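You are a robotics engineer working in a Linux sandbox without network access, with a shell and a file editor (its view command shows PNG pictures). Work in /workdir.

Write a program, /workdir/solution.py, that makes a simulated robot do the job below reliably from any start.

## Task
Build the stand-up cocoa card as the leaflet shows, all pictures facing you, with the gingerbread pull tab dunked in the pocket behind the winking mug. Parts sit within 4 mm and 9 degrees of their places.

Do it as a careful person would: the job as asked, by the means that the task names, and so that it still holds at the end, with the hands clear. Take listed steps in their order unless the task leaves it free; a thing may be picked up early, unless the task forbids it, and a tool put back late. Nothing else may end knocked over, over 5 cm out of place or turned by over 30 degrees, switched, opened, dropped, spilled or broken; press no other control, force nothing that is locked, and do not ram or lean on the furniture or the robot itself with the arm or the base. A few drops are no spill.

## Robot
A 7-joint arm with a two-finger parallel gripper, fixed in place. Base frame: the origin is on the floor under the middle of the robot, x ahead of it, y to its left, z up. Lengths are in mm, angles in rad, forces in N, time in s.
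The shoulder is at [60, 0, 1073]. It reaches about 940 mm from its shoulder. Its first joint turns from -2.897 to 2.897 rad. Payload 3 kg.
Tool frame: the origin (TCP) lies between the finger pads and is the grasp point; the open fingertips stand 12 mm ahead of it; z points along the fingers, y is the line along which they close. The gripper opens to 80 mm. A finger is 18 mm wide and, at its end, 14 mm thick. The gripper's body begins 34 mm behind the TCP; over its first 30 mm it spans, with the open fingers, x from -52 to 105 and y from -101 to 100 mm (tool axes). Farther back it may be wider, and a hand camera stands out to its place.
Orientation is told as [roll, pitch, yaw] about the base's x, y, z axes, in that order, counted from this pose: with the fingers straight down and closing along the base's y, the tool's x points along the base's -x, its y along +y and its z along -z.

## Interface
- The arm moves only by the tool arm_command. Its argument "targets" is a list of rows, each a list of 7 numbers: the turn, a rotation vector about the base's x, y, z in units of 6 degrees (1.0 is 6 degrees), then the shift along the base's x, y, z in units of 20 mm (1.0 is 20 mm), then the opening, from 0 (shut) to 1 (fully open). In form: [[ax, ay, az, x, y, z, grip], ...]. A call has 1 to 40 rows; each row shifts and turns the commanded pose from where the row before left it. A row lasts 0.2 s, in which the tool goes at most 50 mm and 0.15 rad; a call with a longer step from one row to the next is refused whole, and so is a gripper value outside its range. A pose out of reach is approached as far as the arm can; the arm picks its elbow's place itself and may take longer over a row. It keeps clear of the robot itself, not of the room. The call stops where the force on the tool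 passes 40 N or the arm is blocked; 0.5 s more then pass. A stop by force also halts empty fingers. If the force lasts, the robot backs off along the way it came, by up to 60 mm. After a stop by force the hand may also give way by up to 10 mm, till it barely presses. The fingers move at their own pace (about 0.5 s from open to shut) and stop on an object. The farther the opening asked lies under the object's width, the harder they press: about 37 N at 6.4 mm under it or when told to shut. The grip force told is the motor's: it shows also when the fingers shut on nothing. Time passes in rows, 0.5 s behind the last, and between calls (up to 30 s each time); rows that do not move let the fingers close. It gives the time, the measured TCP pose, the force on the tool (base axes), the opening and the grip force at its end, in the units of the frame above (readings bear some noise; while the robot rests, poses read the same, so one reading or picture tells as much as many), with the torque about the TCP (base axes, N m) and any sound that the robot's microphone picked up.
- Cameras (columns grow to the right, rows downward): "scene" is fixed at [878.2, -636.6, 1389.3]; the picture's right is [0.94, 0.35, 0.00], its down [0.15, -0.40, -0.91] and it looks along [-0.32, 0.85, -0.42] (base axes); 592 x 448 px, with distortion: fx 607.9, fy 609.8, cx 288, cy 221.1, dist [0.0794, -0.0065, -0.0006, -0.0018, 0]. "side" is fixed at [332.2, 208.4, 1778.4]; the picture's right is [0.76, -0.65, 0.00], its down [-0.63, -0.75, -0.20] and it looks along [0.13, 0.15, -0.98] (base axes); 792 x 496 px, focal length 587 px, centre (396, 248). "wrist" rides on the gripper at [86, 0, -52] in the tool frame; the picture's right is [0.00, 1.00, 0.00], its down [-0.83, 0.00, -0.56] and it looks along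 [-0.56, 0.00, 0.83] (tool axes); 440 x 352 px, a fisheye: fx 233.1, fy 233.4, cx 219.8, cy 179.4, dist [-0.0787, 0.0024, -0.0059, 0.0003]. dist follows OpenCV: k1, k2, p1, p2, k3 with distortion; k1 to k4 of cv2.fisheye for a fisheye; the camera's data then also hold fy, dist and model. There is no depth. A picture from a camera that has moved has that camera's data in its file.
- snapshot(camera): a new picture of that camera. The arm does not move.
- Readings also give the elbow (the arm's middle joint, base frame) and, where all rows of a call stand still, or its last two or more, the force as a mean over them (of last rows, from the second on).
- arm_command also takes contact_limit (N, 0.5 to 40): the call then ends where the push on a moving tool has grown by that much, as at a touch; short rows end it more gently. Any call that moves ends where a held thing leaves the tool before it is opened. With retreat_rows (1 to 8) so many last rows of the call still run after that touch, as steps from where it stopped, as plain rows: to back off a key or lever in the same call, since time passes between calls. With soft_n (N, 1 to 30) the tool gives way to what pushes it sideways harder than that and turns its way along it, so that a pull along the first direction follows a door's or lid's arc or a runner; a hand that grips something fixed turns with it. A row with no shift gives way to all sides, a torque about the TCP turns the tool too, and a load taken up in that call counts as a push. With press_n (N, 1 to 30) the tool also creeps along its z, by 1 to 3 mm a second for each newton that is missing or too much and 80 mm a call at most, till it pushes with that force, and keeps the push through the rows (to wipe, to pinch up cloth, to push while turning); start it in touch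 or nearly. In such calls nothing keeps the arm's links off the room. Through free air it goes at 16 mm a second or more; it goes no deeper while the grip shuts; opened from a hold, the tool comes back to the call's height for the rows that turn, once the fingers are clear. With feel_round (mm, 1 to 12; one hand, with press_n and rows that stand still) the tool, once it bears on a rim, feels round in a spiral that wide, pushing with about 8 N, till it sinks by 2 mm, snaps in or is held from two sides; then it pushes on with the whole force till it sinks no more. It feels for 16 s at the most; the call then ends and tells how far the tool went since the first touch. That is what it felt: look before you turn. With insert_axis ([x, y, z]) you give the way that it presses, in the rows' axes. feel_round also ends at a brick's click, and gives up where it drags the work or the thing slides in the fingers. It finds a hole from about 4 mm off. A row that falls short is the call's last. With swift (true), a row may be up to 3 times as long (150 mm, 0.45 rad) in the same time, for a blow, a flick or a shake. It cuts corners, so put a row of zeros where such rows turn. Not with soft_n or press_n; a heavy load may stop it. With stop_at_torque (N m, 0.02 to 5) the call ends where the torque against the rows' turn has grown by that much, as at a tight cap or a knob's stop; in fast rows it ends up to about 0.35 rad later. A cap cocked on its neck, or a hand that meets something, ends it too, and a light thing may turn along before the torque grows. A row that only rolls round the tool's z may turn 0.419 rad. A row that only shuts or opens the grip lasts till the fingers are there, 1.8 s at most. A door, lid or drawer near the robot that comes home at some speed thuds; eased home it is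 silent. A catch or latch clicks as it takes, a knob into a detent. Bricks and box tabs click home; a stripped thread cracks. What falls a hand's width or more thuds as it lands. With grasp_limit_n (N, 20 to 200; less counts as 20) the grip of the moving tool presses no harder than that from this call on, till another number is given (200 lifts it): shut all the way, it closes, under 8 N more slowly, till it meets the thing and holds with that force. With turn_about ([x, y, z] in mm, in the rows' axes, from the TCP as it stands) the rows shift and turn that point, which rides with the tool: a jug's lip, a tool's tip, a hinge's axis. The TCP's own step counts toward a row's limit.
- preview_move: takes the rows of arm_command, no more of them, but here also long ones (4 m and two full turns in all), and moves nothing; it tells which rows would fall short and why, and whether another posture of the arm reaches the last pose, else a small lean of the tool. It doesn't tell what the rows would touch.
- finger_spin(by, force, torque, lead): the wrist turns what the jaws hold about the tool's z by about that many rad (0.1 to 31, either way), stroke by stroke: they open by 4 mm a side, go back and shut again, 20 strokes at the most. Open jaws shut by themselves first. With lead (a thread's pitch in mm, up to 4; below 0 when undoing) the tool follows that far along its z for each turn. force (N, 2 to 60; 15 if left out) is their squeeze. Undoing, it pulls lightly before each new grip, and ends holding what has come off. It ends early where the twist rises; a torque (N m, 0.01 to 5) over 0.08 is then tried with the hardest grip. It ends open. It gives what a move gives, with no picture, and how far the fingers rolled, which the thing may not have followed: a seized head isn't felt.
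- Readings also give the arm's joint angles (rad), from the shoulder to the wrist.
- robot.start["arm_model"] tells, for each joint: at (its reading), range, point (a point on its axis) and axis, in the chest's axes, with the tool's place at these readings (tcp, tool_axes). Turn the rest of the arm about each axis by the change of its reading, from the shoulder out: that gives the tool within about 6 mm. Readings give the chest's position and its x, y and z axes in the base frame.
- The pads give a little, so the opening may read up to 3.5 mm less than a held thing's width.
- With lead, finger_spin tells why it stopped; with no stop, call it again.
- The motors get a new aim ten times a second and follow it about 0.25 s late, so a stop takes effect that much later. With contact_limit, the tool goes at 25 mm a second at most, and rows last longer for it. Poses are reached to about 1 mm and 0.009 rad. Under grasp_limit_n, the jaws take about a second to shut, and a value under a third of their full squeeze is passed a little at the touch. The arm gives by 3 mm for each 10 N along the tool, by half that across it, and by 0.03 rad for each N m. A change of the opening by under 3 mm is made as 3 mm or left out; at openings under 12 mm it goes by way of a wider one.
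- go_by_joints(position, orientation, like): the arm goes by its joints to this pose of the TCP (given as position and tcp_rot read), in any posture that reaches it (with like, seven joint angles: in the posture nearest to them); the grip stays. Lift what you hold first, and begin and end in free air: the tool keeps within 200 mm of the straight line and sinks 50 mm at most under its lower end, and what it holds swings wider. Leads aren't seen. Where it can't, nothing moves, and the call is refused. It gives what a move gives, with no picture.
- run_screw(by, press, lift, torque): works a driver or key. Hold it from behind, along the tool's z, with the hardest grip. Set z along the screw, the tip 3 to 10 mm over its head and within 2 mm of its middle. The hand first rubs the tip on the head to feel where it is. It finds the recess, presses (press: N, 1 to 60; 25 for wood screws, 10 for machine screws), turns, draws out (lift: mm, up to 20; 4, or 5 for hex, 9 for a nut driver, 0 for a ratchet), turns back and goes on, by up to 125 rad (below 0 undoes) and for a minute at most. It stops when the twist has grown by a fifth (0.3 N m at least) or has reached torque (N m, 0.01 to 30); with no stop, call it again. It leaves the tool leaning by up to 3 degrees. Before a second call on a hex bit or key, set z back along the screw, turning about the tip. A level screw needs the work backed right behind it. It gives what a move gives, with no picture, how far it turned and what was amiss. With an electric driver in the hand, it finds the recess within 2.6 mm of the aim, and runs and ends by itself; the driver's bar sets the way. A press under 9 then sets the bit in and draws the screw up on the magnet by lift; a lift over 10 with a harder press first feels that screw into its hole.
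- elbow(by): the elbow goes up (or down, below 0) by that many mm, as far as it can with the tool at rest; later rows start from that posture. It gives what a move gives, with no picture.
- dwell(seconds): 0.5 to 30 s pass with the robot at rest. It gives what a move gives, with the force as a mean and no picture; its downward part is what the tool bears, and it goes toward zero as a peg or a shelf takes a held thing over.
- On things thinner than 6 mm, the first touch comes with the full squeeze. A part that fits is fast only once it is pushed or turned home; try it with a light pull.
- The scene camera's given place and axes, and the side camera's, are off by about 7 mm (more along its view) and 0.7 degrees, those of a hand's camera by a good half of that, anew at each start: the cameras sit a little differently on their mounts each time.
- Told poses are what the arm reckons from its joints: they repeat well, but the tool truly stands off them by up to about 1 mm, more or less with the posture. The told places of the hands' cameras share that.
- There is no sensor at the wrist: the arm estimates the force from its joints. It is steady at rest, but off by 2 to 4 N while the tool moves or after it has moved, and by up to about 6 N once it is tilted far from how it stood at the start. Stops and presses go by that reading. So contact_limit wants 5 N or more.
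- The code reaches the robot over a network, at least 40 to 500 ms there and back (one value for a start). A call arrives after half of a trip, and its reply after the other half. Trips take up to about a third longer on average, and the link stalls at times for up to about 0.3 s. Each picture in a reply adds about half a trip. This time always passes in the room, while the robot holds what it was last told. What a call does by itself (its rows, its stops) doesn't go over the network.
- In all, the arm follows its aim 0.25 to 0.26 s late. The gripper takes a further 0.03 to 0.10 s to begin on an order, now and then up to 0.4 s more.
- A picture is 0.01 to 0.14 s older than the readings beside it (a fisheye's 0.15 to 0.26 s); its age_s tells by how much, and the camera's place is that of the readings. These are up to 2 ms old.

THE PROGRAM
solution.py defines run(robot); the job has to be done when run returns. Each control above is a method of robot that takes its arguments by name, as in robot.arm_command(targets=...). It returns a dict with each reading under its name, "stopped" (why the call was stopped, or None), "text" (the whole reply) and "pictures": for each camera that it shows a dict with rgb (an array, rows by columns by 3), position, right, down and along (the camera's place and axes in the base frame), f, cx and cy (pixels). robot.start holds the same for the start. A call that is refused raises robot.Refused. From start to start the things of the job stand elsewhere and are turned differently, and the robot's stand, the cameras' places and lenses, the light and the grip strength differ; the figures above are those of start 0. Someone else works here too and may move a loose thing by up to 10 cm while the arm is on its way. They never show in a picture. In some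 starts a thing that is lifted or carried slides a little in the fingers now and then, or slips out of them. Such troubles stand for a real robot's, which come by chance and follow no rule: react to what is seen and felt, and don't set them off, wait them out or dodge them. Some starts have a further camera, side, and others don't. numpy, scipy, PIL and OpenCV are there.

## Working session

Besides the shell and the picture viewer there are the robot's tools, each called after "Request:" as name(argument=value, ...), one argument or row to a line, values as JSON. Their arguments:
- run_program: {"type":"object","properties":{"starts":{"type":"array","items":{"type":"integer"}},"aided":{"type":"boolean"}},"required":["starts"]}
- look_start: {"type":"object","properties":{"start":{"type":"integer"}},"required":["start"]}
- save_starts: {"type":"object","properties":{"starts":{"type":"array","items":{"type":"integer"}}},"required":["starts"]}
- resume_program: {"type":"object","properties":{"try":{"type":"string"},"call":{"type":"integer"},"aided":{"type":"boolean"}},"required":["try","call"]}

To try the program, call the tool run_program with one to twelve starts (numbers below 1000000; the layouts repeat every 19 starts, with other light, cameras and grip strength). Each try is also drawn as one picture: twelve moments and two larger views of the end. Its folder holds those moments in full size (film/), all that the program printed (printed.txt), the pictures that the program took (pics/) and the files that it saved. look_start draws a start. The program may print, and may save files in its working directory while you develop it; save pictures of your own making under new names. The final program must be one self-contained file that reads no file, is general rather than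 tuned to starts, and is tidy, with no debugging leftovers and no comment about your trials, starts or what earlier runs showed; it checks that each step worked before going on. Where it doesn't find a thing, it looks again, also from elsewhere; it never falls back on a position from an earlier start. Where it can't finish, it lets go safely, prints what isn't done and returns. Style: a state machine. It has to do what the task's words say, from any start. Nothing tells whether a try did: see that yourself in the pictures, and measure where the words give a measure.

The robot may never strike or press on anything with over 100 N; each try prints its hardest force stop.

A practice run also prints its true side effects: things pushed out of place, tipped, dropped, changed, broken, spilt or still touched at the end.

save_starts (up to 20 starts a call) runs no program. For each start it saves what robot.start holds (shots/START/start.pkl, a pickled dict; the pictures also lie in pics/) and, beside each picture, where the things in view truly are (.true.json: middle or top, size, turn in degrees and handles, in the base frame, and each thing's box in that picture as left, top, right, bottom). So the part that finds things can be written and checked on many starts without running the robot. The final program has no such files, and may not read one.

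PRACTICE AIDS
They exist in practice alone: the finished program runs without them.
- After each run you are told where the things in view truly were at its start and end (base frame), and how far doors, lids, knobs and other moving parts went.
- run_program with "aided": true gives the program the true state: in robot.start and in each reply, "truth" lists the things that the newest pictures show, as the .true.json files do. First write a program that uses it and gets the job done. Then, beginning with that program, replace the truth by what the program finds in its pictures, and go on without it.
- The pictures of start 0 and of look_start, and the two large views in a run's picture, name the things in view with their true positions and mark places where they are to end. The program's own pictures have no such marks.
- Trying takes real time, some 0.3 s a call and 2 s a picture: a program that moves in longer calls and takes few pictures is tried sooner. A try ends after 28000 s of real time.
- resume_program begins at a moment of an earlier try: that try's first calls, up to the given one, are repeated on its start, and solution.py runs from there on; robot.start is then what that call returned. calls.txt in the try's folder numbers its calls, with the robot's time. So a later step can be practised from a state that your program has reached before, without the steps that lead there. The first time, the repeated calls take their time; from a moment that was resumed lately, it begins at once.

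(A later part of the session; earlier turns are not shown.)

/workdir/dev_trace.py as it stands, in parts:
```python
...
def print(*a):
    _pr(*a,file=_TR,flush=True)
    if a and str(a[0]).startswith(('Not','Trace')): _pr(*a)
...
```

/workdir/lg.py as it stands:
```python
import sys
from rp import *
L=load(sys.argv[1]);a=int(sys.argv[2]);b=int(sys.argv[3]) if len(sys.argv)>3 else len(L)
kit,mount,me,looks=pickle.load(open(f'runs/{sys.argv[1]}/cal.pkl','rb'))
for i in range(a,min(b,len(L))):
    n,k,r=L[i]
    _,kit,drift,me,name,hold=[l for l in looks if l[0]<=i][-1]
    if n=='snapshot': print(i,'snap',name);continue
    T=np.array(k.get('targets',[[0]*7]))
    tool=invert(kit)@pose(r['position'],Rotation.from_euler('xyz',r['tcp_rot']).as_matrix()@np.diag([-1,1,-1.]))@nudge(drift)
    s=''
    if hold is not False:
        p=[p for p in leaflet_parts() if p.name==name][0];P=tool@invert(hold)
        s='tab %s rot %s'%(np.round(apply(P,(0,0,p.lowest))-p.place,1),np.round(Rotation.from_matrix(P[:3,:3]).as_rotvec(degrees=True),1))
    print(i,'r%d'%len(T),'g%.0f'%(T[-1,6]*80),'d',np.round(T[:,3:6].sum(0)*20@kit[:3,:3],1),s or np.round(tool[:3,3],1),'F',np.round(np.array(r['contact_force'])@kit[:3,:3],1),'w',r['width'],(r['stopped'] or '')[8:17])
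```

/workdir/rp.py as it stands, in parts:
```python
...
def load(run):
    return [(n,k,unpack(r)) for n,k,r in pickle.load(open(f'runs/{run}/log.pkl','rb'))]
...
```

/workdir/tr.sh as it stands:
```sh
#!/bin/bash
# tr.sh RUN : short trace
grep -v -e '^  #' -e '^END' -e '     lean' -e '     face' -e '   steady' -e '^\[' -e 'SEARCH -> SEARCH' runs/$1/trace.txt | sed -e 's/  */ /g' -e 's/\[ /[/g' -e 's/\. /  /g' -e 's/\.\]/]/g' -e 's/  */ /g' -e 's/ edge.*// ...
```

Request:
run_program(
  starts=[1,6,8,9,13],
  aided=true,
)

```text
start 1: the program ran to its end; ended at 2751 s after 1281 calls; force stops 1, the hardest at 40 N; side effects: none; picture: runs/030_start1/film.png
truly, at the start (base frame, mm): gingerbread man cutout middle [764.0, 99.0, 764.0], turned -45.0 degrees; tree biscuit cutout middle [736.0, 218.0, 767.0], turned -45.0 degrees; gingerbread girl cutout middle [689.0, 173.0, 766.0], turned -45.0 degrees; candy cane cutout middle [843.0, 111.0, 773.0], turned -45.0 degrees; snowflake cup cutout middle [417.0, 446.0, 770.0], turned -45.0 degrees; marshmallow cup cutout middle [325.0, 538.0, 770.0], turned -45.0 degrees; candy cane cutout middle [724.0, 138.0, 773.0], turned -45.0 degrees; cream topped mug cutout middle [482.0, 494.0, 777.0], turned -45.0 degrees; dotted mug cutout middle [376.0, 600.0, 773.0], turned -45.0 degrees; winking mug cutout middle [433.0, 549.0, 773.0], turned -45.0 degrees; speech bubble cutout middle [810.0, 145.0, 784.0], turned -45.0 degrees; gingerbread pull tab middle [771.0, 181.0, 784.0], turned -45.0 degrees; snowflake backdrop middle [503.0, 617.0, 795.0], turned -45.0 degrees; folded greeting banner middle [845.0, 237.0, 773.0], turned -45.0 degrees; green project board middle [636.0, 382.0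, 755.0], turned -45.0 degrees
truly, at the end (base frame, mm): gingerbread man cutout middle [587.0, 436.0, 765.0], turned -45.0 degrees; tree biscuit cutout middle [636.0, 387.0, 768.0], turned -45.0 degrees; gingerbread girl cutout middle [686.0, 337.0, 767.0], turned -45.0 degrees; candy cane cutout middle [726.0, 336.0, 788.0], turned -44.0 degrees; snowflake cup cutout middle [623.0, 438.0, 785.0], turned -45.0 degrees; marshmallow cup cutout middle [671.0, 391.0, 785.0], turned -45.0 degrees; candy cane cutout middle [587.0, 474.0, 788.0], turned -45.0 degrees; cream topped mug cutout middle [617.0, 483.0, 806.0], turned -45.0 degrees; dotted mug cutout middle [505.0, 249.0, 731.0], turned 140.0 degrees; winking mug cutout middle [716.0, 389.0, 802.0], turned -45.0 degrees; speech bubble cutout middle [810.0, 145.0, 784.0], turned -45.0 degrees; gingerbread pull tab middle [721.0, 389.0, 829.0], turned -45.0 degrees; snowflake backdrop middle [509.0, 622.0, 795.0], turned -45.0 degrees; folded greeting banner middle [845.0, 237.0, 773.0], turned -45.0 degrees; green project board middle [637.0, 382.0, 755.0], turned -45.0 degrees; stepped card base middle [665.0, 412.0, 762.0], turned -45.0 degrees
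Not done: the dotted mug (picking up the dotted mug didn't work in 24 tries).

start 6: the program ran to its end; ended at 2515 s after 1336 calls; force stops 2, the hardest at 40 N; side effects: none; picture: runs/030_start6/film.png
truly, at the start (base frame, mm): gingerbread man cutout middle [658.0, 134.0, 764.0], turned -45.0 degrees; tree biscuit cutout middle [630.0, 254.0, 767.0], turned -45.0 degrees; gingerbread girl cutout middle [583.0, 209.0, 766.0], turned -45.0 degrees; candy cane cutout middle [737.0, 147.0, 773.0], turned -45.0 degrees; snowflake cup cutout middle [311.0, 481.0, 770.0], turned -45.0 degrees; marshmallow cup cutout middle [219.0, 573.0, 770.0], turned -45.0 degrees; candy cane cutout middle [618.0, 174.0, 773.0], turned -45.0 degrees; cream topped mug cutout middle [376.0, 529.0, 777.0], turned -45.0 degrees; dotted mug cutout middle [270.0, 636.0, 773.0], turned -45.0 degrees; winking mug cutout middle [327.0, 584.0, 773.0], turned -45.0 degrees; speech bubble cutout middle [704.0, 180.0, 784.0], turned -45.0 degrees; gingerbread pull tab middle [665.0, 216.0, 784.0], turned -45.0 degrees; snowflake backdrop middle [397.0, 652.0, 795.0], turned -45.0 degrees; folded greeting banner middle [739.0, 272.0, 773.0], turned -45.0 degrees; green project board middle [530.0, 417.0, 755.0], turned -45.0 degrees; stepped card base middle [559.0, 445.0, 762.0], turned -45.0 degrees
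truly, at the end (base frame, mm): gingerbread man cutout middle [481.0, 471.0, 765.0], turned -45.0 degrees; tree biscuit cutout middle [530.0, 421.0, 768.0], turned -46.0 degrees; gingerbread girl cutout middle [579.0, 371.0, 767.0], turned -45.0 degrees; candy cane cutout middle [481.0, 510.0, 788.0], turned -45.0 degrees; snowflake cup cutout middle [517.0, 473.0, 785.0], turned -46.0 degrees; marshmallow cup cutout middle [564.0, 425.0, 785.0], turned -45.0 degrees; candy cane cutout middle [619.0, 368.0, 788.0], turned -45.0 degrees; cream topped mug cutout middle [512.0, 517.0, 806.0], turned -45.0 degrees; dotted mug cutout middle [559.0, 469.0, 802.0], turned -45.0 degrees; winking mug cutout middle [450.0, 235.0, 734.0], turned 135.0 degrees; speech bubble cutout middle [637.0, 388.0, 813.0], turned -45.0 degrees; gingerbread pull tab middle [664.0, 216.0, 784.0], turned -45.0 degrees; snowflake backdrop middle [592.0, 479.0, 824.0], turned -45.0 degrees; folded greeting banner middle [436.0, 290.0, 746.0], turned 137.0 degrees; green project board middle [531.0, 417.0, 755.0], turned -45.0 degrees; stepped card base middle [559.0, 446.0, 762.0], turned -45.0 degrees
Not done: the winking mug (it fell and wasn't found).
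Not done: the pull tab (the winking mug is missing).
Not done: the banner (it fell and wasn't found).

start 8: the program ran to its end; ended at 1979 s after 967 calls; force stops 2, the hardest at 40 N; side effects: none; picture: runs/030_start8/film.png
truly, at the start (base frame, mm): gingerbread man cutout middle [658.0, 64.0, 764.0], turned -45.0 degrees; tree biscuit cutout middle [630.0, 183.0, 767.0], turned -45.0 degrees; gingerbread girl cutout middle [583.0, 138.0, 766.0], turned -45.0 degrees; candy cane cutout middle [737.0, 76.0, 773.0], turned -45.0 degrees; snowflake cup cutout middle [311.0, 410.0, 770.0], turned -45.0 degrees; marshmallow cup cutout middle [219.0, 503.0, 770.0], turned -45.0 degrees; candy cane cutout middle [618.0, 103.0, 773.0], turned -45.0 degrees; cream topped mug cutout middle [376.0, 459.0, 777.0], turned -45.0 degrees; dotted mug cutout middle [270.0, 565.0, 773.0], turned -45.0 degrees; winking mug cutout middle [327.0, 513.0, 773.0], turned -45.0 degrees; speech bubble cutout middle [704.0, 110.0, 784.0], turned -45.0 degrees; gingerbread pull tab middle [665.0, 146.0, 784.0], turned -45.0 degrees; snowflake backdrop middle [397.0, 581.0, 795.0], turned -45.0 degrees; folded greeting banner middle [739.0, 202.0, 773.0], turned -45.0 degrees; green project board middle [530.0, 346.0, 755.0], turned -45.0 degrees; stepped card base middle [559.0, 375.0, 762.0], turned -45.0 degrees
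truly, at the end (base frame, mm): gingerbread man cutout middle [480.0, 398.0, 765.0], turned -45.0 degrees; tree biscuit cutout middle [529.0, 349.0, 768.0], turned -45.0 degrees; gingerbread girl cutout middle [579.0, 299.0, 767.0], turned -45.0 degrees; candy cane cutout middle [618.0, 298.0, 788.0], turned -45.0 degrees; snowflake cup cutout middle [517.0, 402.0, 785.0], turned -45.0 degrees; marshmallow cup cutout middle [563.0, 353.0, 785.0], turned -45.0 degrees; candy cane cutout middle [480.0, 439.0, 788.0], turned -45.0 degrees; cream topped mug cutout middle [510.0, 445.0, 806.0], turned -45.0 degrees; dotted mug cutout middle [557.0, 397.0, 802.0], turned -45.0 degrees; winking mug cutout middle [608.0, 352.0, 802.0], turned -45.0 degrees; speech bubble cutout middle [703.0, 109.0, 784.0], turned -45.0 degrees; gingerbread pull tab middle [663.0, 144.0, 784.0], turned -45.0 degrees; snowflake backdrop middle [403.0, 586.0, 795.0], turned -45.0 degrees; folded greeting banner middle [739.0, 201.0, 773.0], turned -45.0 degrees; green project board middle [530.0, 346.0, 755.0], turned -45.0 degrees; stepped card base middle [557.0, 375.0, 762.0], turned -45.0 degrees

start 9: the program ran to its end; ended at 1705 s after 888 calls; force stops 1, the hardest at 40 N; side effects: none; picture: runs/030_start9/film.png
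truly, at the start (base frame, mm): gingerbread man cutout middle [658.0, 205.0, 764.0], turned -45.0 degrees; tree biscuit cutout middle [630.0, 324.0, 767.0], turned -45.0 degrees; gingerbread girl cutout middle [583.0, 279.0, 766.0], turned -45.0 degrees; candy cane cutout middle [737.0, 218.0, 773.0], turned -45.0 degrees; snowflake cup cutout middle [311.0, 552.0, 770.0], turned -45.0 degrees; marshmallow cup cutout middle [219.0, 644.0, 770.0], turned -45.0 degrees; candy cane cutout middle [618.0, 244.0, 773.0], turned -45.0 degrees; cream topped mug cutout middle [376.0, 600.0, 777.0], turned -45.0 degrees; dotted mug cutout middle [270.0, 706.0, 773.0], turned -45.0 degrees; winking mug cutout middle [327.0, 655.0, 773.0], turned -45.0 degrees; speech bubble cutout middle [704.0, 251.0, 784.0], turned -45.0 degrees; gingerbread pull tab middle [665.0, 287.0, 784.0], turned -45.0 degrees; snowflake backdrop middle [397.0, 723.0, 795.0], turned -45.0 degrees; folded greeting banner middle [739.0, 343.0, 773.0], turned -45.0 degrees
truly, at the end (base frame, mm): gingerbread man cutout middle [480.0, 539.0, 765.0], turned -45.0 degrees; tree biscuit cutout middle [529.0, 490.0, 768.0], turned -45.0 degrees; gingerbread girl cutout middle [579.0, 440.0, 767.0], turned -45.0 degrees; candy cane cutout middle [619.0, 439.0, 788.0], turned -45.0 degrees; snowflake cup cutout middle [517.0, 541.0, 785.0], turned -45.0 degrees; marshmallow cup cutout middle [562.0, 492.0, 785.0], turned -45.0 degrees; candy cane cutout middle [480.0, 578.0, 788.0], turned -45.0 degrees; cream topped mug cutout middle [511.0, 585.0, 806.0], turned -45.0 degrees; dotted mug cutout middle [558.0, 537.0, 802.0], turned -45.0 degrees; winking mug cutout middle [590.0, 471.0, 797.0], turned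 -54.0 degrees; speech bubble cutout middle [641.0, 460.0, 813.0], turned -45.0 degrees; gingerbread pull tab middle [663.0, 286.0, 784.0], turned -45.0 degrees; snowflake backdrop middle [589.0, 545.0, 824.0], turned -45.0 degrees; folded greeting banner middle [551.0, 582.0, 867.0], turned -45.0 degrees; green project board middle [530.0, 487.0, 755.0], turned -45.0 degrees; stepped card base middle [558.0, 515.0, 762.0], turned -45.0 degrees
Not done: the winking mug (it fell and wasn't found).
Not done: the pull tab (the winking mug is missing).

start 13: the program ran to its end; ended at 1357 s after 756 calls; force stops 1, the hardest at 40 N; side effects: none; picture: runs/030_start13/film.png
truly, at the start (base frame, mm): gingerbread man cutout middle [693.0, -42.0, 764.0], turned -45.0 degrees; tree biscuit cutout middle [666.0, 77.0, 767.0], turned -45.0 degrees; gingerbread girl cutout middle [619.0, 32.0, 766.0], turned -45.0 degrees; candy cane cutout middle [772.0, -30.0, 773.0], turned -45.0 degrees; snowflake cup cutout middle [346.0, 304.0, 770.0], turned -45.0 degrees; marshmallow cup cutout middle [254.0, 396.0, 770.0], turned -45.0 degrees; candy cane cutout middle [654.0, -3.0, 773.0], turned -45.0 degrees; cream topped mug cutout middle [411.0, 352.0, 777.0], turned -45.0 degrees; dotted mug cutout middle [305.0, 459.0, 773.0], turned -45.0 degrees; winking mug cutout middle [362.0, 407.0, 773.0], turned -45.0 degrees; speech bubble cutout middle [739.0, 4.0, 784.0], turned -45.0 degrees; gingerbread pull tab middle [700.0, 40.0, 784.0], turned -45.0 degrees; snowflake backdrop middle [433.0, 475.0, 795.0], turned -45.0 degrees; folded greeting banner middle [774.0, 95.0, 773.0], turned -45.0 degrees; stepped card base middle [594.0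, 269.0, 762.0], turned -45.0 degrees; green project board middle [566.0, 240.0, 755.0], turned -45.0 degrees
truly, at the end (base frame, mm): gingerbread man cutout middle [522.0, 297.0, 772.0], turned -46.0 degrees; tree biscuit cutout middle [569.0, 246.0, 775.0], turned -46.0 degrees; gingerbread girl cutout middle [618.0, 193.0, 774.0], turned -46.0 degrees; candy cane cutout middle [633.0, 198.0, 783.0], turned -96.0 degrees; snowflake cup cutout middle [558.0, 297.0, 792.0], turned -46.0 degrees; marshmallow cup cutout middle [604.0, 249.0, 792.0], turned -47.0 degrees; candy cane cutout middle [524.0, 336.0, 795.0], turned -46.0 degrees; cream topped mug cutout middle [555.0, 343.0, 813.0], turned -46.0 degrees; dotted mug cutout middle [602.0, 294.0, 809.0], turned -46.0 degrees; winking mug cutout middle [650.0, 247.0, 809.0], turned -46.0 degrees; speech bubble cutout middle [480.0, 156.0, 781.0], turned -45.0 degrees; gingerbread pull tab middle [626.0, 226.0, 793.0], turned -41.0 degrees; snowflake backdrop middle [438.0, 480.0, 795.0], turned -45.0 degrees; folded greeting banner middle [774.0, 95.0, 773.0], turned -45.0 degrees; green project board middle [566.0, 240.0, 755.0], turned -45.0 degrees; stepped card base middle [599.0, 270.0, 769.0], turned -46.0 degrees
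truly, parts that move: red box lid flap turns from 90 (shut) to 0 (open) degrees: 0 at the start, 0 to 0 on the way, 0 at the end
Not done: the pull tab (it fell where the hand has no room).
Not done: the speech bubble (putting in the speech bubble didn't work in 6 tries).
```

```bash
cd /workdir; ./tr.sh 030_start13 | tail -n +9 | cut -c1-120
```

```text
 push left 0.2 STOP at [0.2 0.4]
TOOK marshmallow cup [0.5 0 37.8] tilt 0 0.0 0.0 w 2.0 20.3
 push left 0.3 STOP at [-0.4 0.3]
TOOK left candy cane [-0.8 0 43.2] tilt 0 0.0 0.0 w 2.0 20.0
 push left -0.0 STOP at [0.2 0.1]
TOOK right candy cane [-1 0 42.1] tilt 0 0.0 0.0 w 2.4 19.6
 push left 0.1 STOP at [0.9 -0 ]
TOOK cream topped mug [1.1 0 49.2] tilt 0 0.0 0.0 w 2.4 20.4
 push left 8.8 STOP at [0.8 0.4]
 feel left 0.7 
TOOK dotted mug [1.3 0 43.6] tilt 0 0.0 0.0 w 2.0 20.0
! #259 dotted mug CARRY -> SEARCH [-267 -114 85]
FOUND #268 0.65 [-334 -115 29] up [-0.01 -0.02 1 ] [-1.4 0.8 -1.2] yaw 0 tilt 0
FOUND #276 0.67 [-333 -115 29] up [-0.01 -0.02 1 ] [1.5 0.7 -1.5] yaw 0 tilt 0
! #276 dotted mug SEARCH -> TAKE [-312 -113 118]
TOOK dotted mug [1.6 0 44.7] tilt 0 0.9707209985349665 0.0 w 2.0 19.9
 push left 0.4 STOP at [0.4 0.1]
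TOOK winking mug [-2 3.1 35.4] tilt 0 0.0 0.0 w 8.2 19.8
! #312 winking mug CARRY -> SEARCH [-167 -115 86]
FOUND #321 1.94 [-231 -93 16] up [0 0.88 0.47] [-1.9 1.2 -4.4] yaw 0 tilt 62
FOUND #330 2.19 [-231 -93 16] up [-0 0.88 0.47] [1 1 -4.5] yaw 0 tilt 62
STROKE press at [-240 -80 32] by [103 0 0] twist 0 yaw -90 lean 0
FOUND #345 2.66 [-138 -101 6] up [0.09 0.99 0.09] [-2.8 -1 -2.8] yaw -5 tilt 90
STROKE press at [-153 -102 21] by [138 -57 0] twist 0 yaw -90 lean -15
FOUND #360 2.51 [-21 -148 7] up [0.1 0.99 0.1 ] [-2.3 -1 -3.3] yaw -5 tilt 90
STROKE press at [-15 -148 21] by [8 -9 0] twist -174 yaw -6 lean -1
FOUND #381 2.56 [12 -153 7] up [0.51 -0.86 -0.08] [2.4 0.7 -3.8] yaw -149 tilt 90
STROKE press at [7 -156 21] by [-13 -2 0] twist -31 yaw -149 lean -7
FOUND #401 2.53 [5 -156 7] up [0.09 -0.99 -0.05] [2.7 0.3 -3.2] yaw -174 tilt 90
STROKE press at [-5 -141 21] by [-0 -68 -1] twist 0 yaw -90 lean -15
FOUND #419 1.09 [5 -215 -0] up [0.07 -0.99 -0.15] [-0.9 1.7 -3.9] yaw -176 tilt 98
STROKE press at [4 -200 21] by [-0 -14 -1] twist 0 yaw -90 lean -15
FOUND #435 1.14 [6 -219 -1] up [0.08 -0.99 -0.13] [-0.9 2.1 -4.9] yaw -175 tilt 97
STROKE press at [4 -198 21] by [-0 -9 0] twist 0 yaw -90 lean -15
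FOUND #450 1.18 [6 -221 -1] up [0.08 -0.99 -0.11] [2.2 1.8 -4.5] yaw -175 tilt 97
STROKE press at [4 -200 21] by [-0 -7 0] twist 0 yaw -90 lean -15
FOUND #465 0.96 [7 -225 -4] up [0.02 -1 -0.07] [1.9 0.1 -3.7] yaw -177 tilt 90
! stopped #470  passed its limit at 40 N 
STROKE press at [-2 -209 10] by [-0 -4 0] twist 0 yaw -90 lean -15
FOUND #480 1.18 [10 -231 -4] up [0.07 -1 -0.06] [1.6 0.6 -3.5] yaw -174 tilt 90
! #480 winking mug SEARCH -> SCOOP [27 -213 119]
SCOOPED [-0.3 3.1 39.5] [-0.03 -0 -1 ] w 7.8
 push left 15.4 STOP at [0.5 0.2]
 feel left 6.3 
TOOK pull tab [-1.9 0 66.4] tilt 0 0.0 0.0 w 2.0 19.6
! #520 pull tab CARRY -> SEARCH [53 22 185]
FOUND #529 0.55 [56 -12 46] up [-0.01 0.65 0.76] [-2.4 1.1 -1.1] yaw 0 tilt 41
STROKE press at [64 -7 56] by [-1 -4 -2] twist 0 yaw -8 lean 32
FOUND #545 0.78 [56 -11 46] up [-0.01 0.65 0.76] [-2.1 1.4 -1.2] yaw 0 tilt 41
STROKE press at [64 -8 55] by [-2 -3 -2] twist 0 yaw -8 lean 32
FOUND #561 0.74 [56 -11 46] up [-0.02 0.64 0.76] [-2.1 1.5 -1 ] yaw 1 tilt 41
! #561 pull tab SEARCH -> TAKE [33 -12 182]
! #561 pull tab TOPPLE -> GIVE_UP [33 -12 182]
TOOK speech bubble [0.4 0 66.7] tilt 0 0.0 0.0 w 2.0 19.8
! #577 speech bubble CARRY -> SEARCH [98 17 176]
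FOUND #586 0.69 [95 -18 52] up [-0.04 0.42 0.91] [-1.3 0.6 -1 ] yaw 1 tilt 23
! #586 speech bubble SEARCH -> TAKE [76 17 182]
 push left -7.9 at [-0.9 -44 ]
TOOK speech bubble [-0.2 0 70.8] tilt 0 24.96901733010235 0.0 w 1.7 19.9
 push left 1.0 STOP at [0.5 0.6]
! #626 speech bubble CHECK -> SEARCH [83 10 140]
FOUND #635 0.68 [96 16 73] up [0 0 1] [-1.5 0.2 -1.4] yaw -180 tilt 0
! #635 speech bubble SEARCH -> TAKE [76 18 183]
 push left 17.6 at [0 -1.4]
TOOK speech bubble [-0 0 67.6] tilt 0 0.23418692070139224 0.0 w 2.0 19.8
 push left 17.1 STOP at [0.2 0.2]
 feel left 16.2 
 push left 16.5 STOP at [0.7 -5.7]
! #655 speech bubble PUT -> PUT [97 15 135]
 push left 9.0 STOP at [-0.1 -1.1]
 feel left 8.4 
 push left 8.2 STOP at [1.3 -5.4]
! #664 speech bubble PUT -> PUT [97 16 134]
 push left 10.1 STOP at [-0.1 1.4]
 feel left 9.5 
 push left 9.8 STOP at [1.1 -5 ]
! #673 speech bubble PUT -> PUT [97 17 134]
 push left 9.4 STOP at [2.2 0.2]
 feel left -0.4 
! #699 speech bubble CHECK -> TAKE [85 11 140]
 push left 22.3 at [0.4 -0 ]
TOOK speech bubble [0.5 0 67.1] tilt 0 0.0 0.0 w 2.0 20.2
 push left 13.0 STOP at [-1.2 -0.3]
 feel left 4.7 
! #736 speech bubble CHECK -> TAKE [83 10 140]
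 push left 21.9 at [0.9 0.1]
TOOK speech bubble [-0.3 0 66.7] tilt 0 0.0 0.0 w 2.4 19.5
! #747 speech bubble PUT -> GIVE_UP [96 13 127]
 push left -35.5 STOP at [-98.5 -176.1]
Not done: the pull tab (it fell where the hand has no room).
Not done: the speech bubble (putting in the speech bubble didn't work in 6 tries).
```

```bash
cd /workdir && ./tr.sh 030_start9 | tail -n +9 | cut -c1-120
```

```text
 push left -0.1 STOP at [-0.2 0.6]
TOOK marshmallow cup [0.4 0 38.1] tilt 0 0.0 0.0 w 1.8 30.0
! #160 marshmallow cup CARRY -> SEARCH [-136 -151 79]
FOUND #169 0.20 [-201 -151 29] up [-0 -0.01 1 ] [-0.4 1.1 -0.4] yaw 0 tilt 0
FOUND #178 -0.31 [-87 -59 110] up [0.12 0.06 -0.99] [-112.4 -90.4 -81 ] yaw 0 tilt 0
FOUND #187 0.28 [-201 -151 29] up [0.01 -0.01 1 ] [-0.4 1.3 -0.5] yaw 0 tilt 0
FOUND #195 0.31 [-201 -151 29] up [0 -0.01 1 ] [1.5 1.6 -0.4] yaw 0 tilt 0
! #195 marshmallow cup SEARCH -> TAKE [-180 -147 124]
TOOK marshmallow cup [0.8 0 38.8] tilt 0 0.656989595794018 0.0 w 1.8 29.6
 push left 0.7 STOP at [-0.7 0.1]
TOOK left candy cane [-0.1 0 43.4] tilt 0 0.0 0.0 w 1.8 30.1
 push left -0.4 at [-0.8 0.1]
TOOK right candy cane [-1.4 0 43.1] tilt 0 0.0 0.0 w 1.8 30.6
 push left 0.4 at [-0.8 -0.2]
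TOOK cream topped mug [0.8 0 48.4] tilt 0 0.0 0.0 w 2.4 29.4
! #282 cream topped mug CARRY -> SEARCH [-80 -114 89]
FOUND #291 2.72 [-135 -81 10] up [-0.03 0.99 0.16] [-1.3 -1.3 -1.6] yaw 4 tilt 81
FOUND #300 2.80 [-134 -80 10] up [-0.03 0.99 0.16] [1.2 -0.4 -1.5] yaw 4 tilt 81
STROKE press at [-166 -85 31] by [10 -6 0] twist 0 yaw -90 lean -14
FOUND #315 2.93 [-131 -82 5] up [-0.03 0.99 0.14] [-1.2 -0.9 -0.2] yaw 1 tilt 83
STROKE press at [-126 -58 23] by [27 -16 -1] twist 0 yaw -90 lean 24
FOUND #332 2.87 [-117 -91 2] up [-0.02 1 0.03] [1.1 -0.8 -0.8] yaw 1 tilt 90
STROKE press at [-132 -95 19] by [10 -6 0] twist 0 yaw -90 lean -15
FOUND #347 2.97 [-107 -97 1] up [-0.01 1 0.02] [0.1 -1.9 -0.5] yaw 1 tilt 90
STROKE press at [-122 -90 15] by [107 -61 0] twist 0 yaw -90 lean 15
FOUND #362 2.94 [-3 -157 2] up [-0.03 1 0 ] [0.8 -0.7 -1.1] yaw 2 tilt 90
STROKE press at [-9 -158 16] by [16 -0 0] twist 178 yaw -178 lean -0
FOUND #383 2.90 [-3 -159 2] up [-0.99 0.14 0.01] [-0 0.2 -1.3] yaw 82 tilt 90
STROKE press at [-4 -165 16] by [10 7 0] twist 98 yaw -98 lean -13
FOUND #403 2.96 [2 -162 2] up [-0.82 -0.57 0.02] [-0.2 0.6 -1.3] yaw 124 tilt 90
STROKE press at [6 -167 16] by [0 9 0] twist 55 yaw -55 lean -11
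FOUND #423 2.96 [2 -160 2] up [-0.62 -0.79 0.01] [-0.6 0.7 -1.1] yaw 142 tilt 90
STROKE press at [7 -164 16] by [-1 6 0] twist 38 yaw -38 lean -8
FOUND #443 2.94 [3 -161 2] up [-0.49 -0.87 0.01] [-1.3 1.5 -1 ] yaw 151 tilt 90
STROKE press at [9 -164 16] by [-2 6 0] twist 29 yaw -29 lean -6
FOUND #464 2.94 [5 -160 2] up [-0.3 -0.95 0.01] [-1 0.9 -1 ] yaw 162 tilt 90
STROKE press at [11 -162 16] by [-5 4 0] twist 18 yaw -18 lean -4
FOUND #485 2.95 [3 -159 2] up [-0.19 -0.98 -0 ] [-1.6 1.7 -1.1] yaw 169 tilt 90
STROKE press at [10 -160 16] by [-3 2 0] twist 11 yaw -11 lean -2
FOUND #506 2.94 [3 -158 2] up [-0.14 -0.99 -0 ] [-1.8 1.5 -1.2] yaw 172 tilt 90
! stopped #515  passed its limit at 40 N 
STROKE press at [-9 -134 15] by [95 -64 -2] twist 0 yaw -90 lean 15
FOUND #525 1.90 [92 -216 -3] up [-0.14 -0.96 -0.23] [-1.7 1.7 -1.1] yaw 172 tilt 104
STROKE press at [87 -193 13] by [5 -11 0] twist 0 yaw -90 lean 0
FOUND #540 1.78 [97 -227 -6] up [-0.12 -0.97 -0.2 ] [-1.3 1.7 -0.4] yaw 173 tilt 104
! #540 cream topped mug SEARCH -> SCOOP [76 -214 127]
SCOOPED [-1.6 0 48.5] [0.12 -0 -0.99] w 1.6
 push left 9.8 STOP at [0.3 -0.1]
 feel left 9.4 
 push left 14.3 STOP at [-0.9 -3.8]
! #561 cream topped mug PUT -> PUT [-83 11 111]
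 push left 4.5 STOP at [-0.1 1.2]
 feel left 4.4 
TOOK dotted mug [1.1 0 44.1] tilt 0 0.0 0.0 w 1.8 29.7
 push left 0.1 at [-0.2 0.3]
! stopped #603  changed by
TOOK winking mug [-1.4 3.1 35 ] tilt 0 0.0 0.0 w 26.2 0.1
! #604 winking mug TAKE -> SEARCH [-262 -66 85]
FOUND #613 0.24 [-261 -69 32] up [0.02 0.04 1 ] [-2.2 3.7 0.1] yaw 0 tilt 3
FOUND #621 -0.02 [-263 -70 36] up [0 0.07 1 ] [2.8 5.3 -3.6] yaw 0 tilt 3
FOUND #629 0.74 [-261 -70 33] up [0.02 0.04 1 ] [-1.9 4.6 -1.6] yaw 0 tilt 3
FOUND #637 0.26 [-261 -69 32] up [-0 0.05 1 ] [-0.2 4.1 0.2] yaw 0 tilt 3
! #637 winking mug SEARCH -> TAKE [-240 -69 132]
TOOK winking mug [-0.7 3.1 34.6] tilt 0 2.0204580269268666 0.0 w 8.4 21.6
! #655 winking mug CARRY -> SEARCH [54 18 135]
FOUND #664 -0.09 [51 -16 62] up [0.44 -0.25 0.86] [2.2 7.9 -5.7] yaw -5 tilt 24
FOUND #673 -0.09 [38 -16 60] up [0.91 -0.22 -0.36] [18.5 8.3 -3.6] yaw -5 tilt 24
FOUND #681 -0.07 [17 -16 51] up [0.02 -0.02 1 ] [35.9 8.4 5.3] yaw -5 tilt 24
FOUND #690 -0.34 [71 -54 123] up [-0.11 0.35 0.93] [-16.3 45.5 -66.7] yaw -5 tilt 24
FOUND #699 -0.16 [244 2 38] up [-0.92 0 -0.4 ] [-191.9 -10.3 17.8] yaw -5 tilt 24
FOUND #708 -0.18 [-223 -7 18] up [0.64 0.65 -0.41] [278.4 -1.3 38.3] yaw -5 tilt 24
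FOUND #717 -0.50 [239 -30 73] up [0.23 0.85 -0.47] [-186.1 21 -16.9] yaw -5 tilt 24
FOUND #725 -0.15 [-340 34 45] up [0.61 -0.1 0.78] [394.6 -42.9 10.6] yaw -5 tilt 24
FOUND #733 -0.54 [-227 -31 83] up [-0.76 -0.44 0.49] [280.2 22.2 -27.5] yaw -5 tilt 24
! #733 winking mug SEARCH -> GIVE_UP [-281 -149 131]
! #733 pull tab CHOOSE -> GIVE_UP [-281 -149 131]
TOOK speech bubble [-0.1 0 67.9] tilt 0 0.0 0.0 w 1.8 30.1
 push left 3.9 STOP at [-0 0.4]
 feel left 4.0 
TOOK backdrop [0.6 0 88.2] tilt 0 1.0 0.0 w 1.8 30.3
 push left 3.3 STOP at [0.1 0.2]
TOOK banner [34.7 0 19.5] tilt 0 0.0 0.0 w 6.4 27.5
 push left 12.6 STOP at [-0.2 -11.1]
 push left -0.3 at [0.1 -7 ]
Not done: the winking mug (it fell and wasn't found).
Not done: the pull tab (the winking mug is missing).
```

```bash
cd /workdir && ./tr.sh 030_start1 | grep -v -e '^TOOK' -e 'push left' -e 'feel left' | cut -c1-100 | awk '/^FOUND/{f=$0;next} /^STROKE/{print f " | " $0;f="";next} {if(f)print f;f="";print}' | sed -e 's/FOUND //' -e 's/STROKE //' -e 's/twist 0 //'
```

```text
! #170 marshmallow cup CARRY -> SEARCH [-166 -150 79]
#188 2.86 [-232 -187 1] up [0.04 -1 0.02] [0.3 -0.5 1.1] yaw 2 tilt 90 | press at [-244 -182 15] by [164 -34 -6] yaw -90 lean 15
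#230 1.35 [-87 -214 -3] up [0.03 -0.98 -0.21] [-1.1 -0.8 0.6] yaw 1 tilt 104 | press at [-88 -194 13] by [18 -8 0] yaw -90 lean 0
#245 1.85 [-78 -221 -10] up [-0 -1 0] [-0.8 0.9 1.6] yaw 0 tilt 90 | press at [-91 -215 4] by [27 -8 0] yaw -90 lean 15
#260 2.16 [-53 -227 -10] up [0.02 -1 0 ] [-0.5 0.7 1.7] yaw 1 tilt 90
! #260 marshmallow cup SEARCH -> SCOOP [-71 -213 111]
SCOOPED [-3.8 0 39.5] [0.02 -0 -1 ] w 1.4
! #326 right candy cane CARRY -> SEARCH [96 -45 101]
#335 2.89 [97 -85 6] up [-0.07 0.99 0.12] [-1.3 0.1 0.2] yaw 4 tilt 82 | press at [100 -109 16] by [-97 -73 -1] yaw -90 lean -15
#351 2.84 [7 -150 2] up [-0.08 1 0.02] [-1.1 -0.2 0.5] yaw 4 tilt 90 | press at [1 -151 16] by [6 -7 0] twist 176 yaw -176 lean -1
#371 2.84 [-8 -145 2] up [-0.98 0.18 0.03] [0.1 0.4 0.4] yaw 79 tilt 90 | press at [-9 -152 16] by [16 -6 0] twist 100 yaw -100 lean -13
#391 2.88 [-14 -149 2] up [-0.97 -0.25 0.02] [-0.5 0.9 0.4] yaw 104 tilt 90 | press at [-12 -155 16] by [18 -3 0] twist 76 yaw -76 lean -13
#411 2.92 [-1 -158 2] up [-0.58 -0.82 0 ] [-0.3 1.6 0.2] yaw 144 tilt 90 | press at [4 -162 16] by [2 4 0] twist 35 yaw -35 lean -7
#431 2.91 [-0 -159 2] up [-0.29 -0.96 -0 ] [-0.4 1.5 0.1] yaw 163 tilt 90 | press at [6 -160 16] by [0 2 0] twist 17 yaw -17 lean -4
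#452 2.89 [1 -159 2] up [-0.1 -0.99 -0.01] [-0.5 1.4 0.1] yaw 174 tilt 90 | press at [1 -135 15] by [-0 -66 -2] yaw -90 lean 15
#471 2.47 [1 -217 -3] up [-0.1 -0.97 -0.23] [1.3 0.7 0.3] yaw 174 tilt 104 | press at [1 -193 13] by [-0 -13 0] yaw -90 lean 0
#486 1.81 [-1 -226 -9] up [-0.11 -0.99 0.02] [1.2 0.4 0.4] yaw 173 tilt 90 | press at [-1 -213 4] by [-0 -4 0] yaw -90 lean -15
#501 2.05 [-2 -228 -9] up [-0.11 -0.99 0.01] [1.7 0.2 0.3] yaw 174 tilt 90
! #501 right candy cane SEARCH -> SCOOP [20 -214 118]
SCOOPED [-5 0 43.9] [0.12 -0 -0.99] w 1.7
! #568 dotted mug CARRY -> SEARCH [-202 -114 84]
#586 1.94 [-279 -99 10] up [-0 0.96 0.27] [0.5 -1.8 0.3] yaw 0 tilt 74
! stopped #591  passed its limit at 40 N 
 | press at [-279 -115 18] by [279 0 -2] yaw -90 lean 24
#653 1.98 [-281 -99 10] up [-0.01 0.96 0.27] [0 -1.3 0.3] yaw 0 tilt 74 | press at [-280 -116 18] by [281 0 -2] yaw -90 lean 24
#688 2.78 [-143 -95 9] up [0.16 0.98 0.13] [-2.3 -0.4 0.9] yaw -7 tilt 84 | press at [-155 -68 30] by [11 -5 0] yaw 0 lean 15
#704 2.91 [-139 -99 1] up [0.11 0.99 0.03] [-2.1 -0.4 0.7] yaw -6 tilt 90 | press at [-146 -101 15] by [139 -59 0] yaw -90 lean 15
#719 2.97 [-10 -155 2] up [0.04 1 0.01] [-1.3 -0.6 0.3] yaw -2 tilt 90 | press at [-4 -155 16] by [-3 -3 0] twist -178 yaw -2 lean -1
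#740 2.94 [-0 -150 2] up [0.6 0.8 0.02] [0.3 -1.6 0.4] yaw -37 tilt 90 | press at [5 -154 16] by [-11 -4 0] twist -143 yaw -37 lean -8
#760 3.01 [-8 -159 2] up [0.9 0.43 0.02] [-0.3 -0.6 0.3] yaw -64 tilt 90 | press at [-6 -165 16] by [-1 7 0] twist -116 yaw -64 lean -12
#780 3.03 [-6 -158 2] up [0.99 0.17 0.01] [-0.4 -0.4 0.3] yaw -80 tilt 90 | press at [-5 -164 16] by [-1 6 0] twist -100 yaw -80 lean -13
#800 3.04 [-13 -163 2] up [0.98 -0.18 0 ] [-0.1 -0.6 0.2] yaw -101 tilt 90 | press at [-14 -169 16] by [8 11 0] twist -79 yaw -101 lean -13
#820 3.03 [-13 -161 2] up [0.89 -0.47 0 ] [-0.7 -0.1 0.2] yaw -117 tilt 90 | press at [-16 -166 16] by [10 8 0] twist -62 yaw -118 lean -11
#840 3.04 [-11 -162 2] up [0.79 -0.62 -0.01] [0.6 -0.2 0.1] yaw -128 tilt 90 | press at [-15 -167 16] by [9 9 0] twist -52 yaw -128 lean -10
#860 3.02 [-10 -161 2] up [0.64 -0.77 -0.01] [0.2 -0.1 0.1] yaw -141 tilt 90 | press at [-14 -165 16] by [8 7 0] twist -39 yaw -141 lean -8
#880 3.02 [-10 -160 2] up [0.54 -0.84 -0 ] [0.4 -0 0.2] yaw -148 tilt 90 | press at [-15 -163 16] by [9 5 0] twist -32 yaw -148 lean -7
#900 3.02 [-9 -160 2] up [0.43 -0.9 -0.01] [0.3 0.2 0.1] yaw -155 tilt 90 | press at [-14 -163 16] by [8 5 0] twist -26 yaw -154 lean -6
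#921 3.02 [-8 -160 2] up [0.35 -0.94 -0.01] [0.4 0.2 0.1] yaw -160 tilt 90 | press at [-13 -162 16] by [7 4 0] twist -20 yaw -160 lean -4
#942 3.00 [-5 -158 2] up [0.28 -0.96 -0.01] [0.8 -0.5 0.1] yaw -164 tilt 90 | press at [-11 -160 16] by [5 2 0] twist -16 yaw -164 lean -4
#963 3.00 [-5 -159 2] up [0.2 -0.98 -0.01] [0.8 -0.2 0.2] yaw -169 tilt 90 | press at [1 -157 16] by [5 -1 0] twist -11 yaw 11 lean 3
#983 2.99 [-5 -157 2] up [0.16 -0.99 -0.01] [-1.6 1.5 0.2] yaw -171 tilt 90 | press at [2 -156 16] by [5 -2 0] twist -9 yaw 9 lean 2
#1004 2.99 [-3 -158 2] up [0.12 -0.99 -0.01] [-0.9 1.4 0.2] yaw -173 tilt 90 | press at [-6 -131 15] by [-0 -68 -2] yaw -90 lean 15
#1022 1.61 [-3 -216 -3] up [0.11 -0.97 -0.22] [0.4 0.4 0.1] yaw -174 tilt 104 | press at [-15 -194 13] by [-0 -14 0] yaw -90 lean 0
#1037 2.42 [0 -226 -9] up [0.09 -1 0.02] [-1 2 0.5] yaw -175 tilt 90 | press at [-2 -211 4] by [-0 -4 -0] yaw -90 lean -15
! #1043 dotted mug SEARCH -> GIVE_UP [-2 -215 24]
! stopped #1050  changed by
! #1051 winking mug TAKE -> SEARCH [-260 -69 82]
#1060 0.34 [-261 -68 32] up [-0.01 0.05 1 ] [-2.4 3 1.5] yaw 0 tilt 3
! #1060 winking mug SEARCH -> TAKE [-278 -72 130]
! stopped #1066  changed by
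! #1067 winking mug TAKE -> SEARCH [-260 -69 82]
#1076 0.32 [-260 -68 32] up [-0.03 0.03 1 ] [-3.2 2.9 1.5] yaw 0 tilt 3
! #1076 winking mug SEARCH -> TAKE [-277 -69 130]
! #1088 winking mug TAKE -> SEARCH [-259 -69 89]
#1097 0.34 [-260 -69 32] up [0.01 0.04 1 ] [-2.5 3.6 1.4] yaw 0 tilt 3
! #1097 winking mug SEARCH -> TAKE [-276 -68 130]
! #1142 pull tab CARRY -> SEARCH [82 -115 120]
#1160 3.54 [126 -157 1] up [0 -1 -0] [0.9 -2 1.5] yaw 0 tilt 90 | press at [128 -119 15] by [-11 -59 0] yaw -90 lean 15
#1175 2.08 [114 -216 -3] up [0 0.98 0.2 ] [-0.6 -0.2 0.3] yaw 0 tilt 104 | press at [115 -197 15] by [-54 -4 -1] yaw -90 lean -15
#1192 2.08 [65 -218 -3] up [0 0.98 0.19] [1.2 -1.2 0.7] yaw 0 tilt 104 | press at [66 -199 15] by [-5 -2 -1] yaw -90 lean -15
#1208 2.12 [60 -221 -4] up [0.01 0.98 0.18] [-1.2 -0.3 0.4] yaw 0 tilt 104 | press at [62 -199 15] by [-0 1 0] yaw -90 lean -15
#1223 2.00 [60 -221 -4] up [0.01 0.98 0.18] [-0.7 0.3 0.1] yaw 0 tilt 104 | press at [58 -200 15] by [0 2 0] yaw -90 lean -15
#1238 1.96 [59 -221 -4] up [0.01 0.98 0.18] [-0.9 -0.6 0.1] yaw 0 tilt 104 | press at [58 -200 15] by [0 2 0] yaw -90 lean -15
#1253 2.02 [60 -220 -4] up [-0.01 -0.98 -0.18] [1 -2.4 -0 ] yaw 0 tilt 104
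! #1253 pull tab SEARCH -> SCOOP [80 -214 140]
SCOOPED [-0.5 0 63.6] [-0.04 0 -1 ] w 2.3
Not done: the dotted mug (picking up the dotted mug didn't work in 24 tries).
```

```bash
cd /workdir && cat ov2.py rp.py t24.py
```

```text
from ov import *
def looks_of(run):
    kit,mount,me,looks=pickle.load(open(f'runs/{run}/cal.pkl','rb'));return {l[0]:l for l in looks}
def fitted(run,L,i):
    S=sight_of(run);l=looks_of(run)[i];v=view_of(L,i);v.kit=S.kit=l[1];v.drift=l[2];S.mount_error=l[3];return S,v,l
def show(run,idx,box=(190,140,250,260),f=5,n=4):
    L=load(run);ims=[]
    for i in idx:
        S,v,l=fitted(run,L,i);T=()
        if l[5] is not False:
            p=[p for p in leaflet_parts() if p.name==l[4]][0];T=apply(invert(l[5]),np.vstack([p.rim()[::2]+(0,p.sheet,0),np.array([[0,-1,p.lowest],[0,1,p.lowest]])]))
        ims.append(draw(S,v,T,S.base[0],box,f))
    return grid(ims,n)
if __name__=='__main__':
    save('v/a.png',show(sys.argv[1],eval(sys.argv[2]),*map(eval,sys.argv[3:])))
from core import *
import pickle,time
from lib import save,grid,K
np.set_printoptions(precision=2,suppress=True,linewidth=200)
def unpack(r):
    r=dict(r)
    if r.get('pictures'): r['pictures']={k:dict(p,rgb=cv2.imdecode(np.frombuffer(p['rgb'],np.uint8),1)) for k,p in r['pictures'].items()}
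    return r
def load(run):
    return [(n,k,unpack(r)) for n,k,r in pickle.load(open(f'runs/{run}/log.pkl','rb'))]
def survey(run):
    L=load(run);st=L[0][2]
    class Rb: start=st
    arm=Arm(Rb);vs=[];w=80
    for n,k,r in L[1:]:
        if n=='snapshot': vs.append(View(r['pictures']['wrist'],w))
        elif 'width' in r: w=r['width']
    views=[View(p,80) for p in st['pictures'].values()]
    S=Sight(invert(arm.pose)@View(st['pictures']['wrist']).told)
    S.kit,sc=search_board(views,[v.told for v in views],(400,0),900,np.arange(700,801,20),[-45],10)
    S.find_fingers(vs[:3])
    S.kit,sc2=search_board(vs[:3],[v.told@nudge(S.mount_error) for v in vs],S.kit[:2,3],60,S.kit[2,3]+np.arange(-60,61,5),[-45],4)
    S.fit(vs[:3],(6,4,3,2),True);S.fit(vs,(4,3,2),True)
    return S,vs
if __name__=='__main__':
    D={}
    for s in (3,9,11,13,16,2):
        t=time.time();D[s]=survey(f'007_start{s}');print(time.time()-t)
        print(np.array([v.drift for v in D[s][1]]).T)
    pickle.dump(D,open('sv.pkl','wb'))
from rp import *
import sys
C=pickle.load(open('cases.pkl','rb'));ims=[]
ks=eval(sys.argv[1]) if len(sys.argv)>1 else range(len(C))
new={p.name:p for p in leaflet_parts()}
for k in ks:
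    c=C[k];S=c['S'];p=c['part'];t0=time.time()
    for q in c['parts']: q.outline=new[q.name].outline
    if p.face is None: print(k,'no face');continue
    f=p.face[0];us,zs=face_grid(p);p.face=(cv2.resize(f,(len(zs),len(us))),None)
    sc=Scene(S,c['views'],[q for q in c['parts'] if q.foot is not None and q is not p]);t1=time.time()
    P,score=find_loose(sc,p,c['at'],100)
    m=apply(P,p.middle);t=c['true']
    print(k,p.name[:12],'%.2f'%score,'err',np.round(m-t[0],1),'tilt %.0f/%.0f'%(np.degrees(np.arccos(P[2,2])),t[2]),'up',P[:2,2],'face',-P[:3,1])
    j=int(np.argmin([np.linalg.norm((S.camera(v)[:3,3]-m)[:2]) for v in c['views'][:2]]));v=c['views'][j]
    px=v.pixels(apply(invert(S.camera(v))@P,np.vstack([p.rim(),[(-p.tab,0,p.lowest),(p.tab,0,p.lowest)]])));ctr=np.round(v.pixels(apply(invert(S.camera(v)),t[0]))).astype(int)
    out=[]
    for im in (v.rgb,np.dstack([sc.maps[j][...,3]*40+80]*2+[sc.maps[j][...,4]*80])):
        im=cv2.resize(cv2.getRectSubPix(np.clip(im,0,255).astype(np.uint8),(120,120),tuple(map(float,ctr))),None,fx=2,fy=2)
        if not out:
            for q in (px-ctr+60)*2: cv2.circle(im,tuple(np.round(q).astype(int)),1,(0,255,255),-1)
        out.append(im if not out else cv2.resize(im,(120,240))[:, :] )
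    im=np.hstack([out[0],np.vstack([cv2.resize(out[1],(120,120)),np.zeros((120,120,3),np.uint8)])]);cv2.putText(im,str(k),(250,150),0,0.7,(255,0,255),2);ims.append(im)
save('v/a.png',grid(ims,5))
```

```bash
cd /workdir && python3 lg.py 030_start1 1047 1052; python3 lg.py 030_start1 1063 1068; python3 lg.py 030_start1 1080 1089; python3 lg.py 030_start1 1100 1108; python3 lg.py 030_start9 600 605; python3 - <<'E'
from rp import *
for run,a,b in (('030_start1',30,1110),('030_start9',30,660)):
    L=pickle.load(open(f'runs/{run}/log.pkl','rb'));last={}
    for i in range(a,b):
        if L[i][0]=='snapshot':
            for t in L[i][2].get('truth',[]):
                if 'backdrop' in t['name'] or 'winking' in t['name']:
                    k=(round(t['tilt']),);
                    if last.get(t['name'])!=k: print(run,i,t['name'],t['centre'],t['tilt'])
                    last[t['name']]=k
E
```

```text
1047 snap winking mug
1048 r2 g26 d [-2.   1.6 -0.7] [-259.9  -67.6   82.1] F [0.1 0.1 2.3] w 26.1 
1049 r2 g26 d [0.1 0.4 0.5] [-259.8  -66.7   83.4] F [-0.2  1.3  2.4] w 26.1 
1050 r9 g26 d [  0.   0. -35.] [-259.9  -64.5   70.2] F [1.5 0.5 3.1] w 26.1 in row 7:
1051 r3 g26 d [-0.  -2.4 12.8] [-260.1  -69.3   82.4] F [ 1.   0.  -0.2] w 26.1 
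1063 r3 g35 d [  0.    0.  -47.6] [-260.3  -70.5   82.5] F [-1.9  0.1 -0.2] w 35.4 
1064 snap winking mug
1065 r2 g35 d [-0.9  2.2  0.1] [-259.9  -69.3   82.7] F [-1.3  1.1  0.3] w 35.4 
1066 r9 g35 d [  0.4   1.3 -35. ] [-259.4  -68.6   65.7] F [-1.4 -3.  -0.3] w 35.4 in row 7:
1067 r3 g35 d [-0.1 -0.5 17.1] [-259.7  -69.1   82.3] F [-1.8 -1.6 -0.3] w 35.4 
1080 snap winking mug
1081 r2 g35 d [-1.9  2.   0.1] [-260.2  -70.5   82.5] F [ 0.6 -0.4  0.5] w 35.4 
1082 r9 g35 d [  1.1   1.9 -34.9] [-260.   -68.7   47.1] F [0.  0.  2.4] w 35.4 
1083 r2 g35 d [1.  0.1 0.5] [-258.8  -68.3   48.1] F [-0.9  0.9  0.1] w 35.4 
1084 r4 g0 d [0. 0. 0.] [-258.9  -68.8   48.1] F [-1.1  0.1  0.4] w 8.4 
1085 r7 g0 d [-0.5 -0.9 17.5] [-258.7  -69.    51.3] F [ 0.4 -3.4  3.4] w 8.1 in row 4:
1086 r2 g0 d [ 0.3  0.9 -2.5] [-258.9  -68.5   51.1] F [-0.6 -2.3  0.5] w 8.4 in row 2:
1087 r4 g17 d [0. 0. 0.] [-258.9  -68.6   51.1] F [-0.6  0.2 -0.5] w 17.4 
1088 r5 g17 d [ 0.  -0.  38.5] [-258.6  -69.1   88.8] F [-0.2  0.4  0.8] w 17.4 
1100 r3 g35 d [  0.    0.  -48.4] [-258.2  -70.3   81.7] F [-0.5  0.2  2. ] w 35.1 
1101 snap winking mug
1102 r2 g35 d [-1.3  1.7  0.7] [-257.8  -69.5   82.8] F [-0.   0.6 -0.1] w 35.1 
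1103 r2 g35 d [-0.  -0.4 -0.1] [-257.8  -69.6   82.8] F [-0.2  0.6 -0.1] w 35.1 
1104 r2 g35 d [-0.  -0.2 -0.1] [-257.8  -69.6   82.8] F [-0.3  0.6  0.1] w 35.1 
1105 r2 g35 d [-0.  -0.2 -0.1] [-258.5  -70.4   82.7] F [-1.   0.3  0. ] w 35.1 
1106 r9 g35 d [ -0.4   1.5 -35. ] [-258.7  -69.2   47.3] F [-1.1  0.1  1.1] w 35.1 
1107 r2 g35 d [0.3 0.6 0.4] [-258.2  -68.2   47.4] F [ 0.6 -0.7  1.6] w 35.1 
600 r2 g26 d [-1.7 -0.5  1.5] [-260.2  -67.5   82.6] F [-0.5  0.1 -0.6] w 26.2 
601 r2 g26 d [-0.1  0.4  0.2] [-260.2  -67.4   82.6] F [-0.5  0.1 -0.6] w 26.2 
602 r2 g26 d [-0.   0.3  0.2] [-260.5  -66.7   83.2] F [-1.3 -0.4 -0.6] w 26.2 
603 r9 g26 d [  0.   0. -35.] [-260.2  -66.2   68.5] F [-0.8 -0.6 -0.6] w 26.2 in row 6:
604 r3 g26 d [-1.5  0.1 16.5] [-262.3  -66.    85.3] F [-1.2 -0.4 -0.9] w 26.2 
030_start1 31 winking mug cutout [433.0, 549.0, 773.0] 3
030_start1 31 snowflake backdrop [503.0, 617.0, 795.0] 4
030_start1 45 snowflake backdrop [509.0, 622.0, 795.0] 6
030_start9 31 winking mug cutout [327.0, 655.0, 773.0] 3
030_start9 31 snowflake backdrop [397.0, 723.0, 795.0] 4
030_start9 47 snowflake backdrop [403.0, 728.0, 795.0] 6
030_start9 658 winking mug cutout [590.0, 471.0, 797.0] 24
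```

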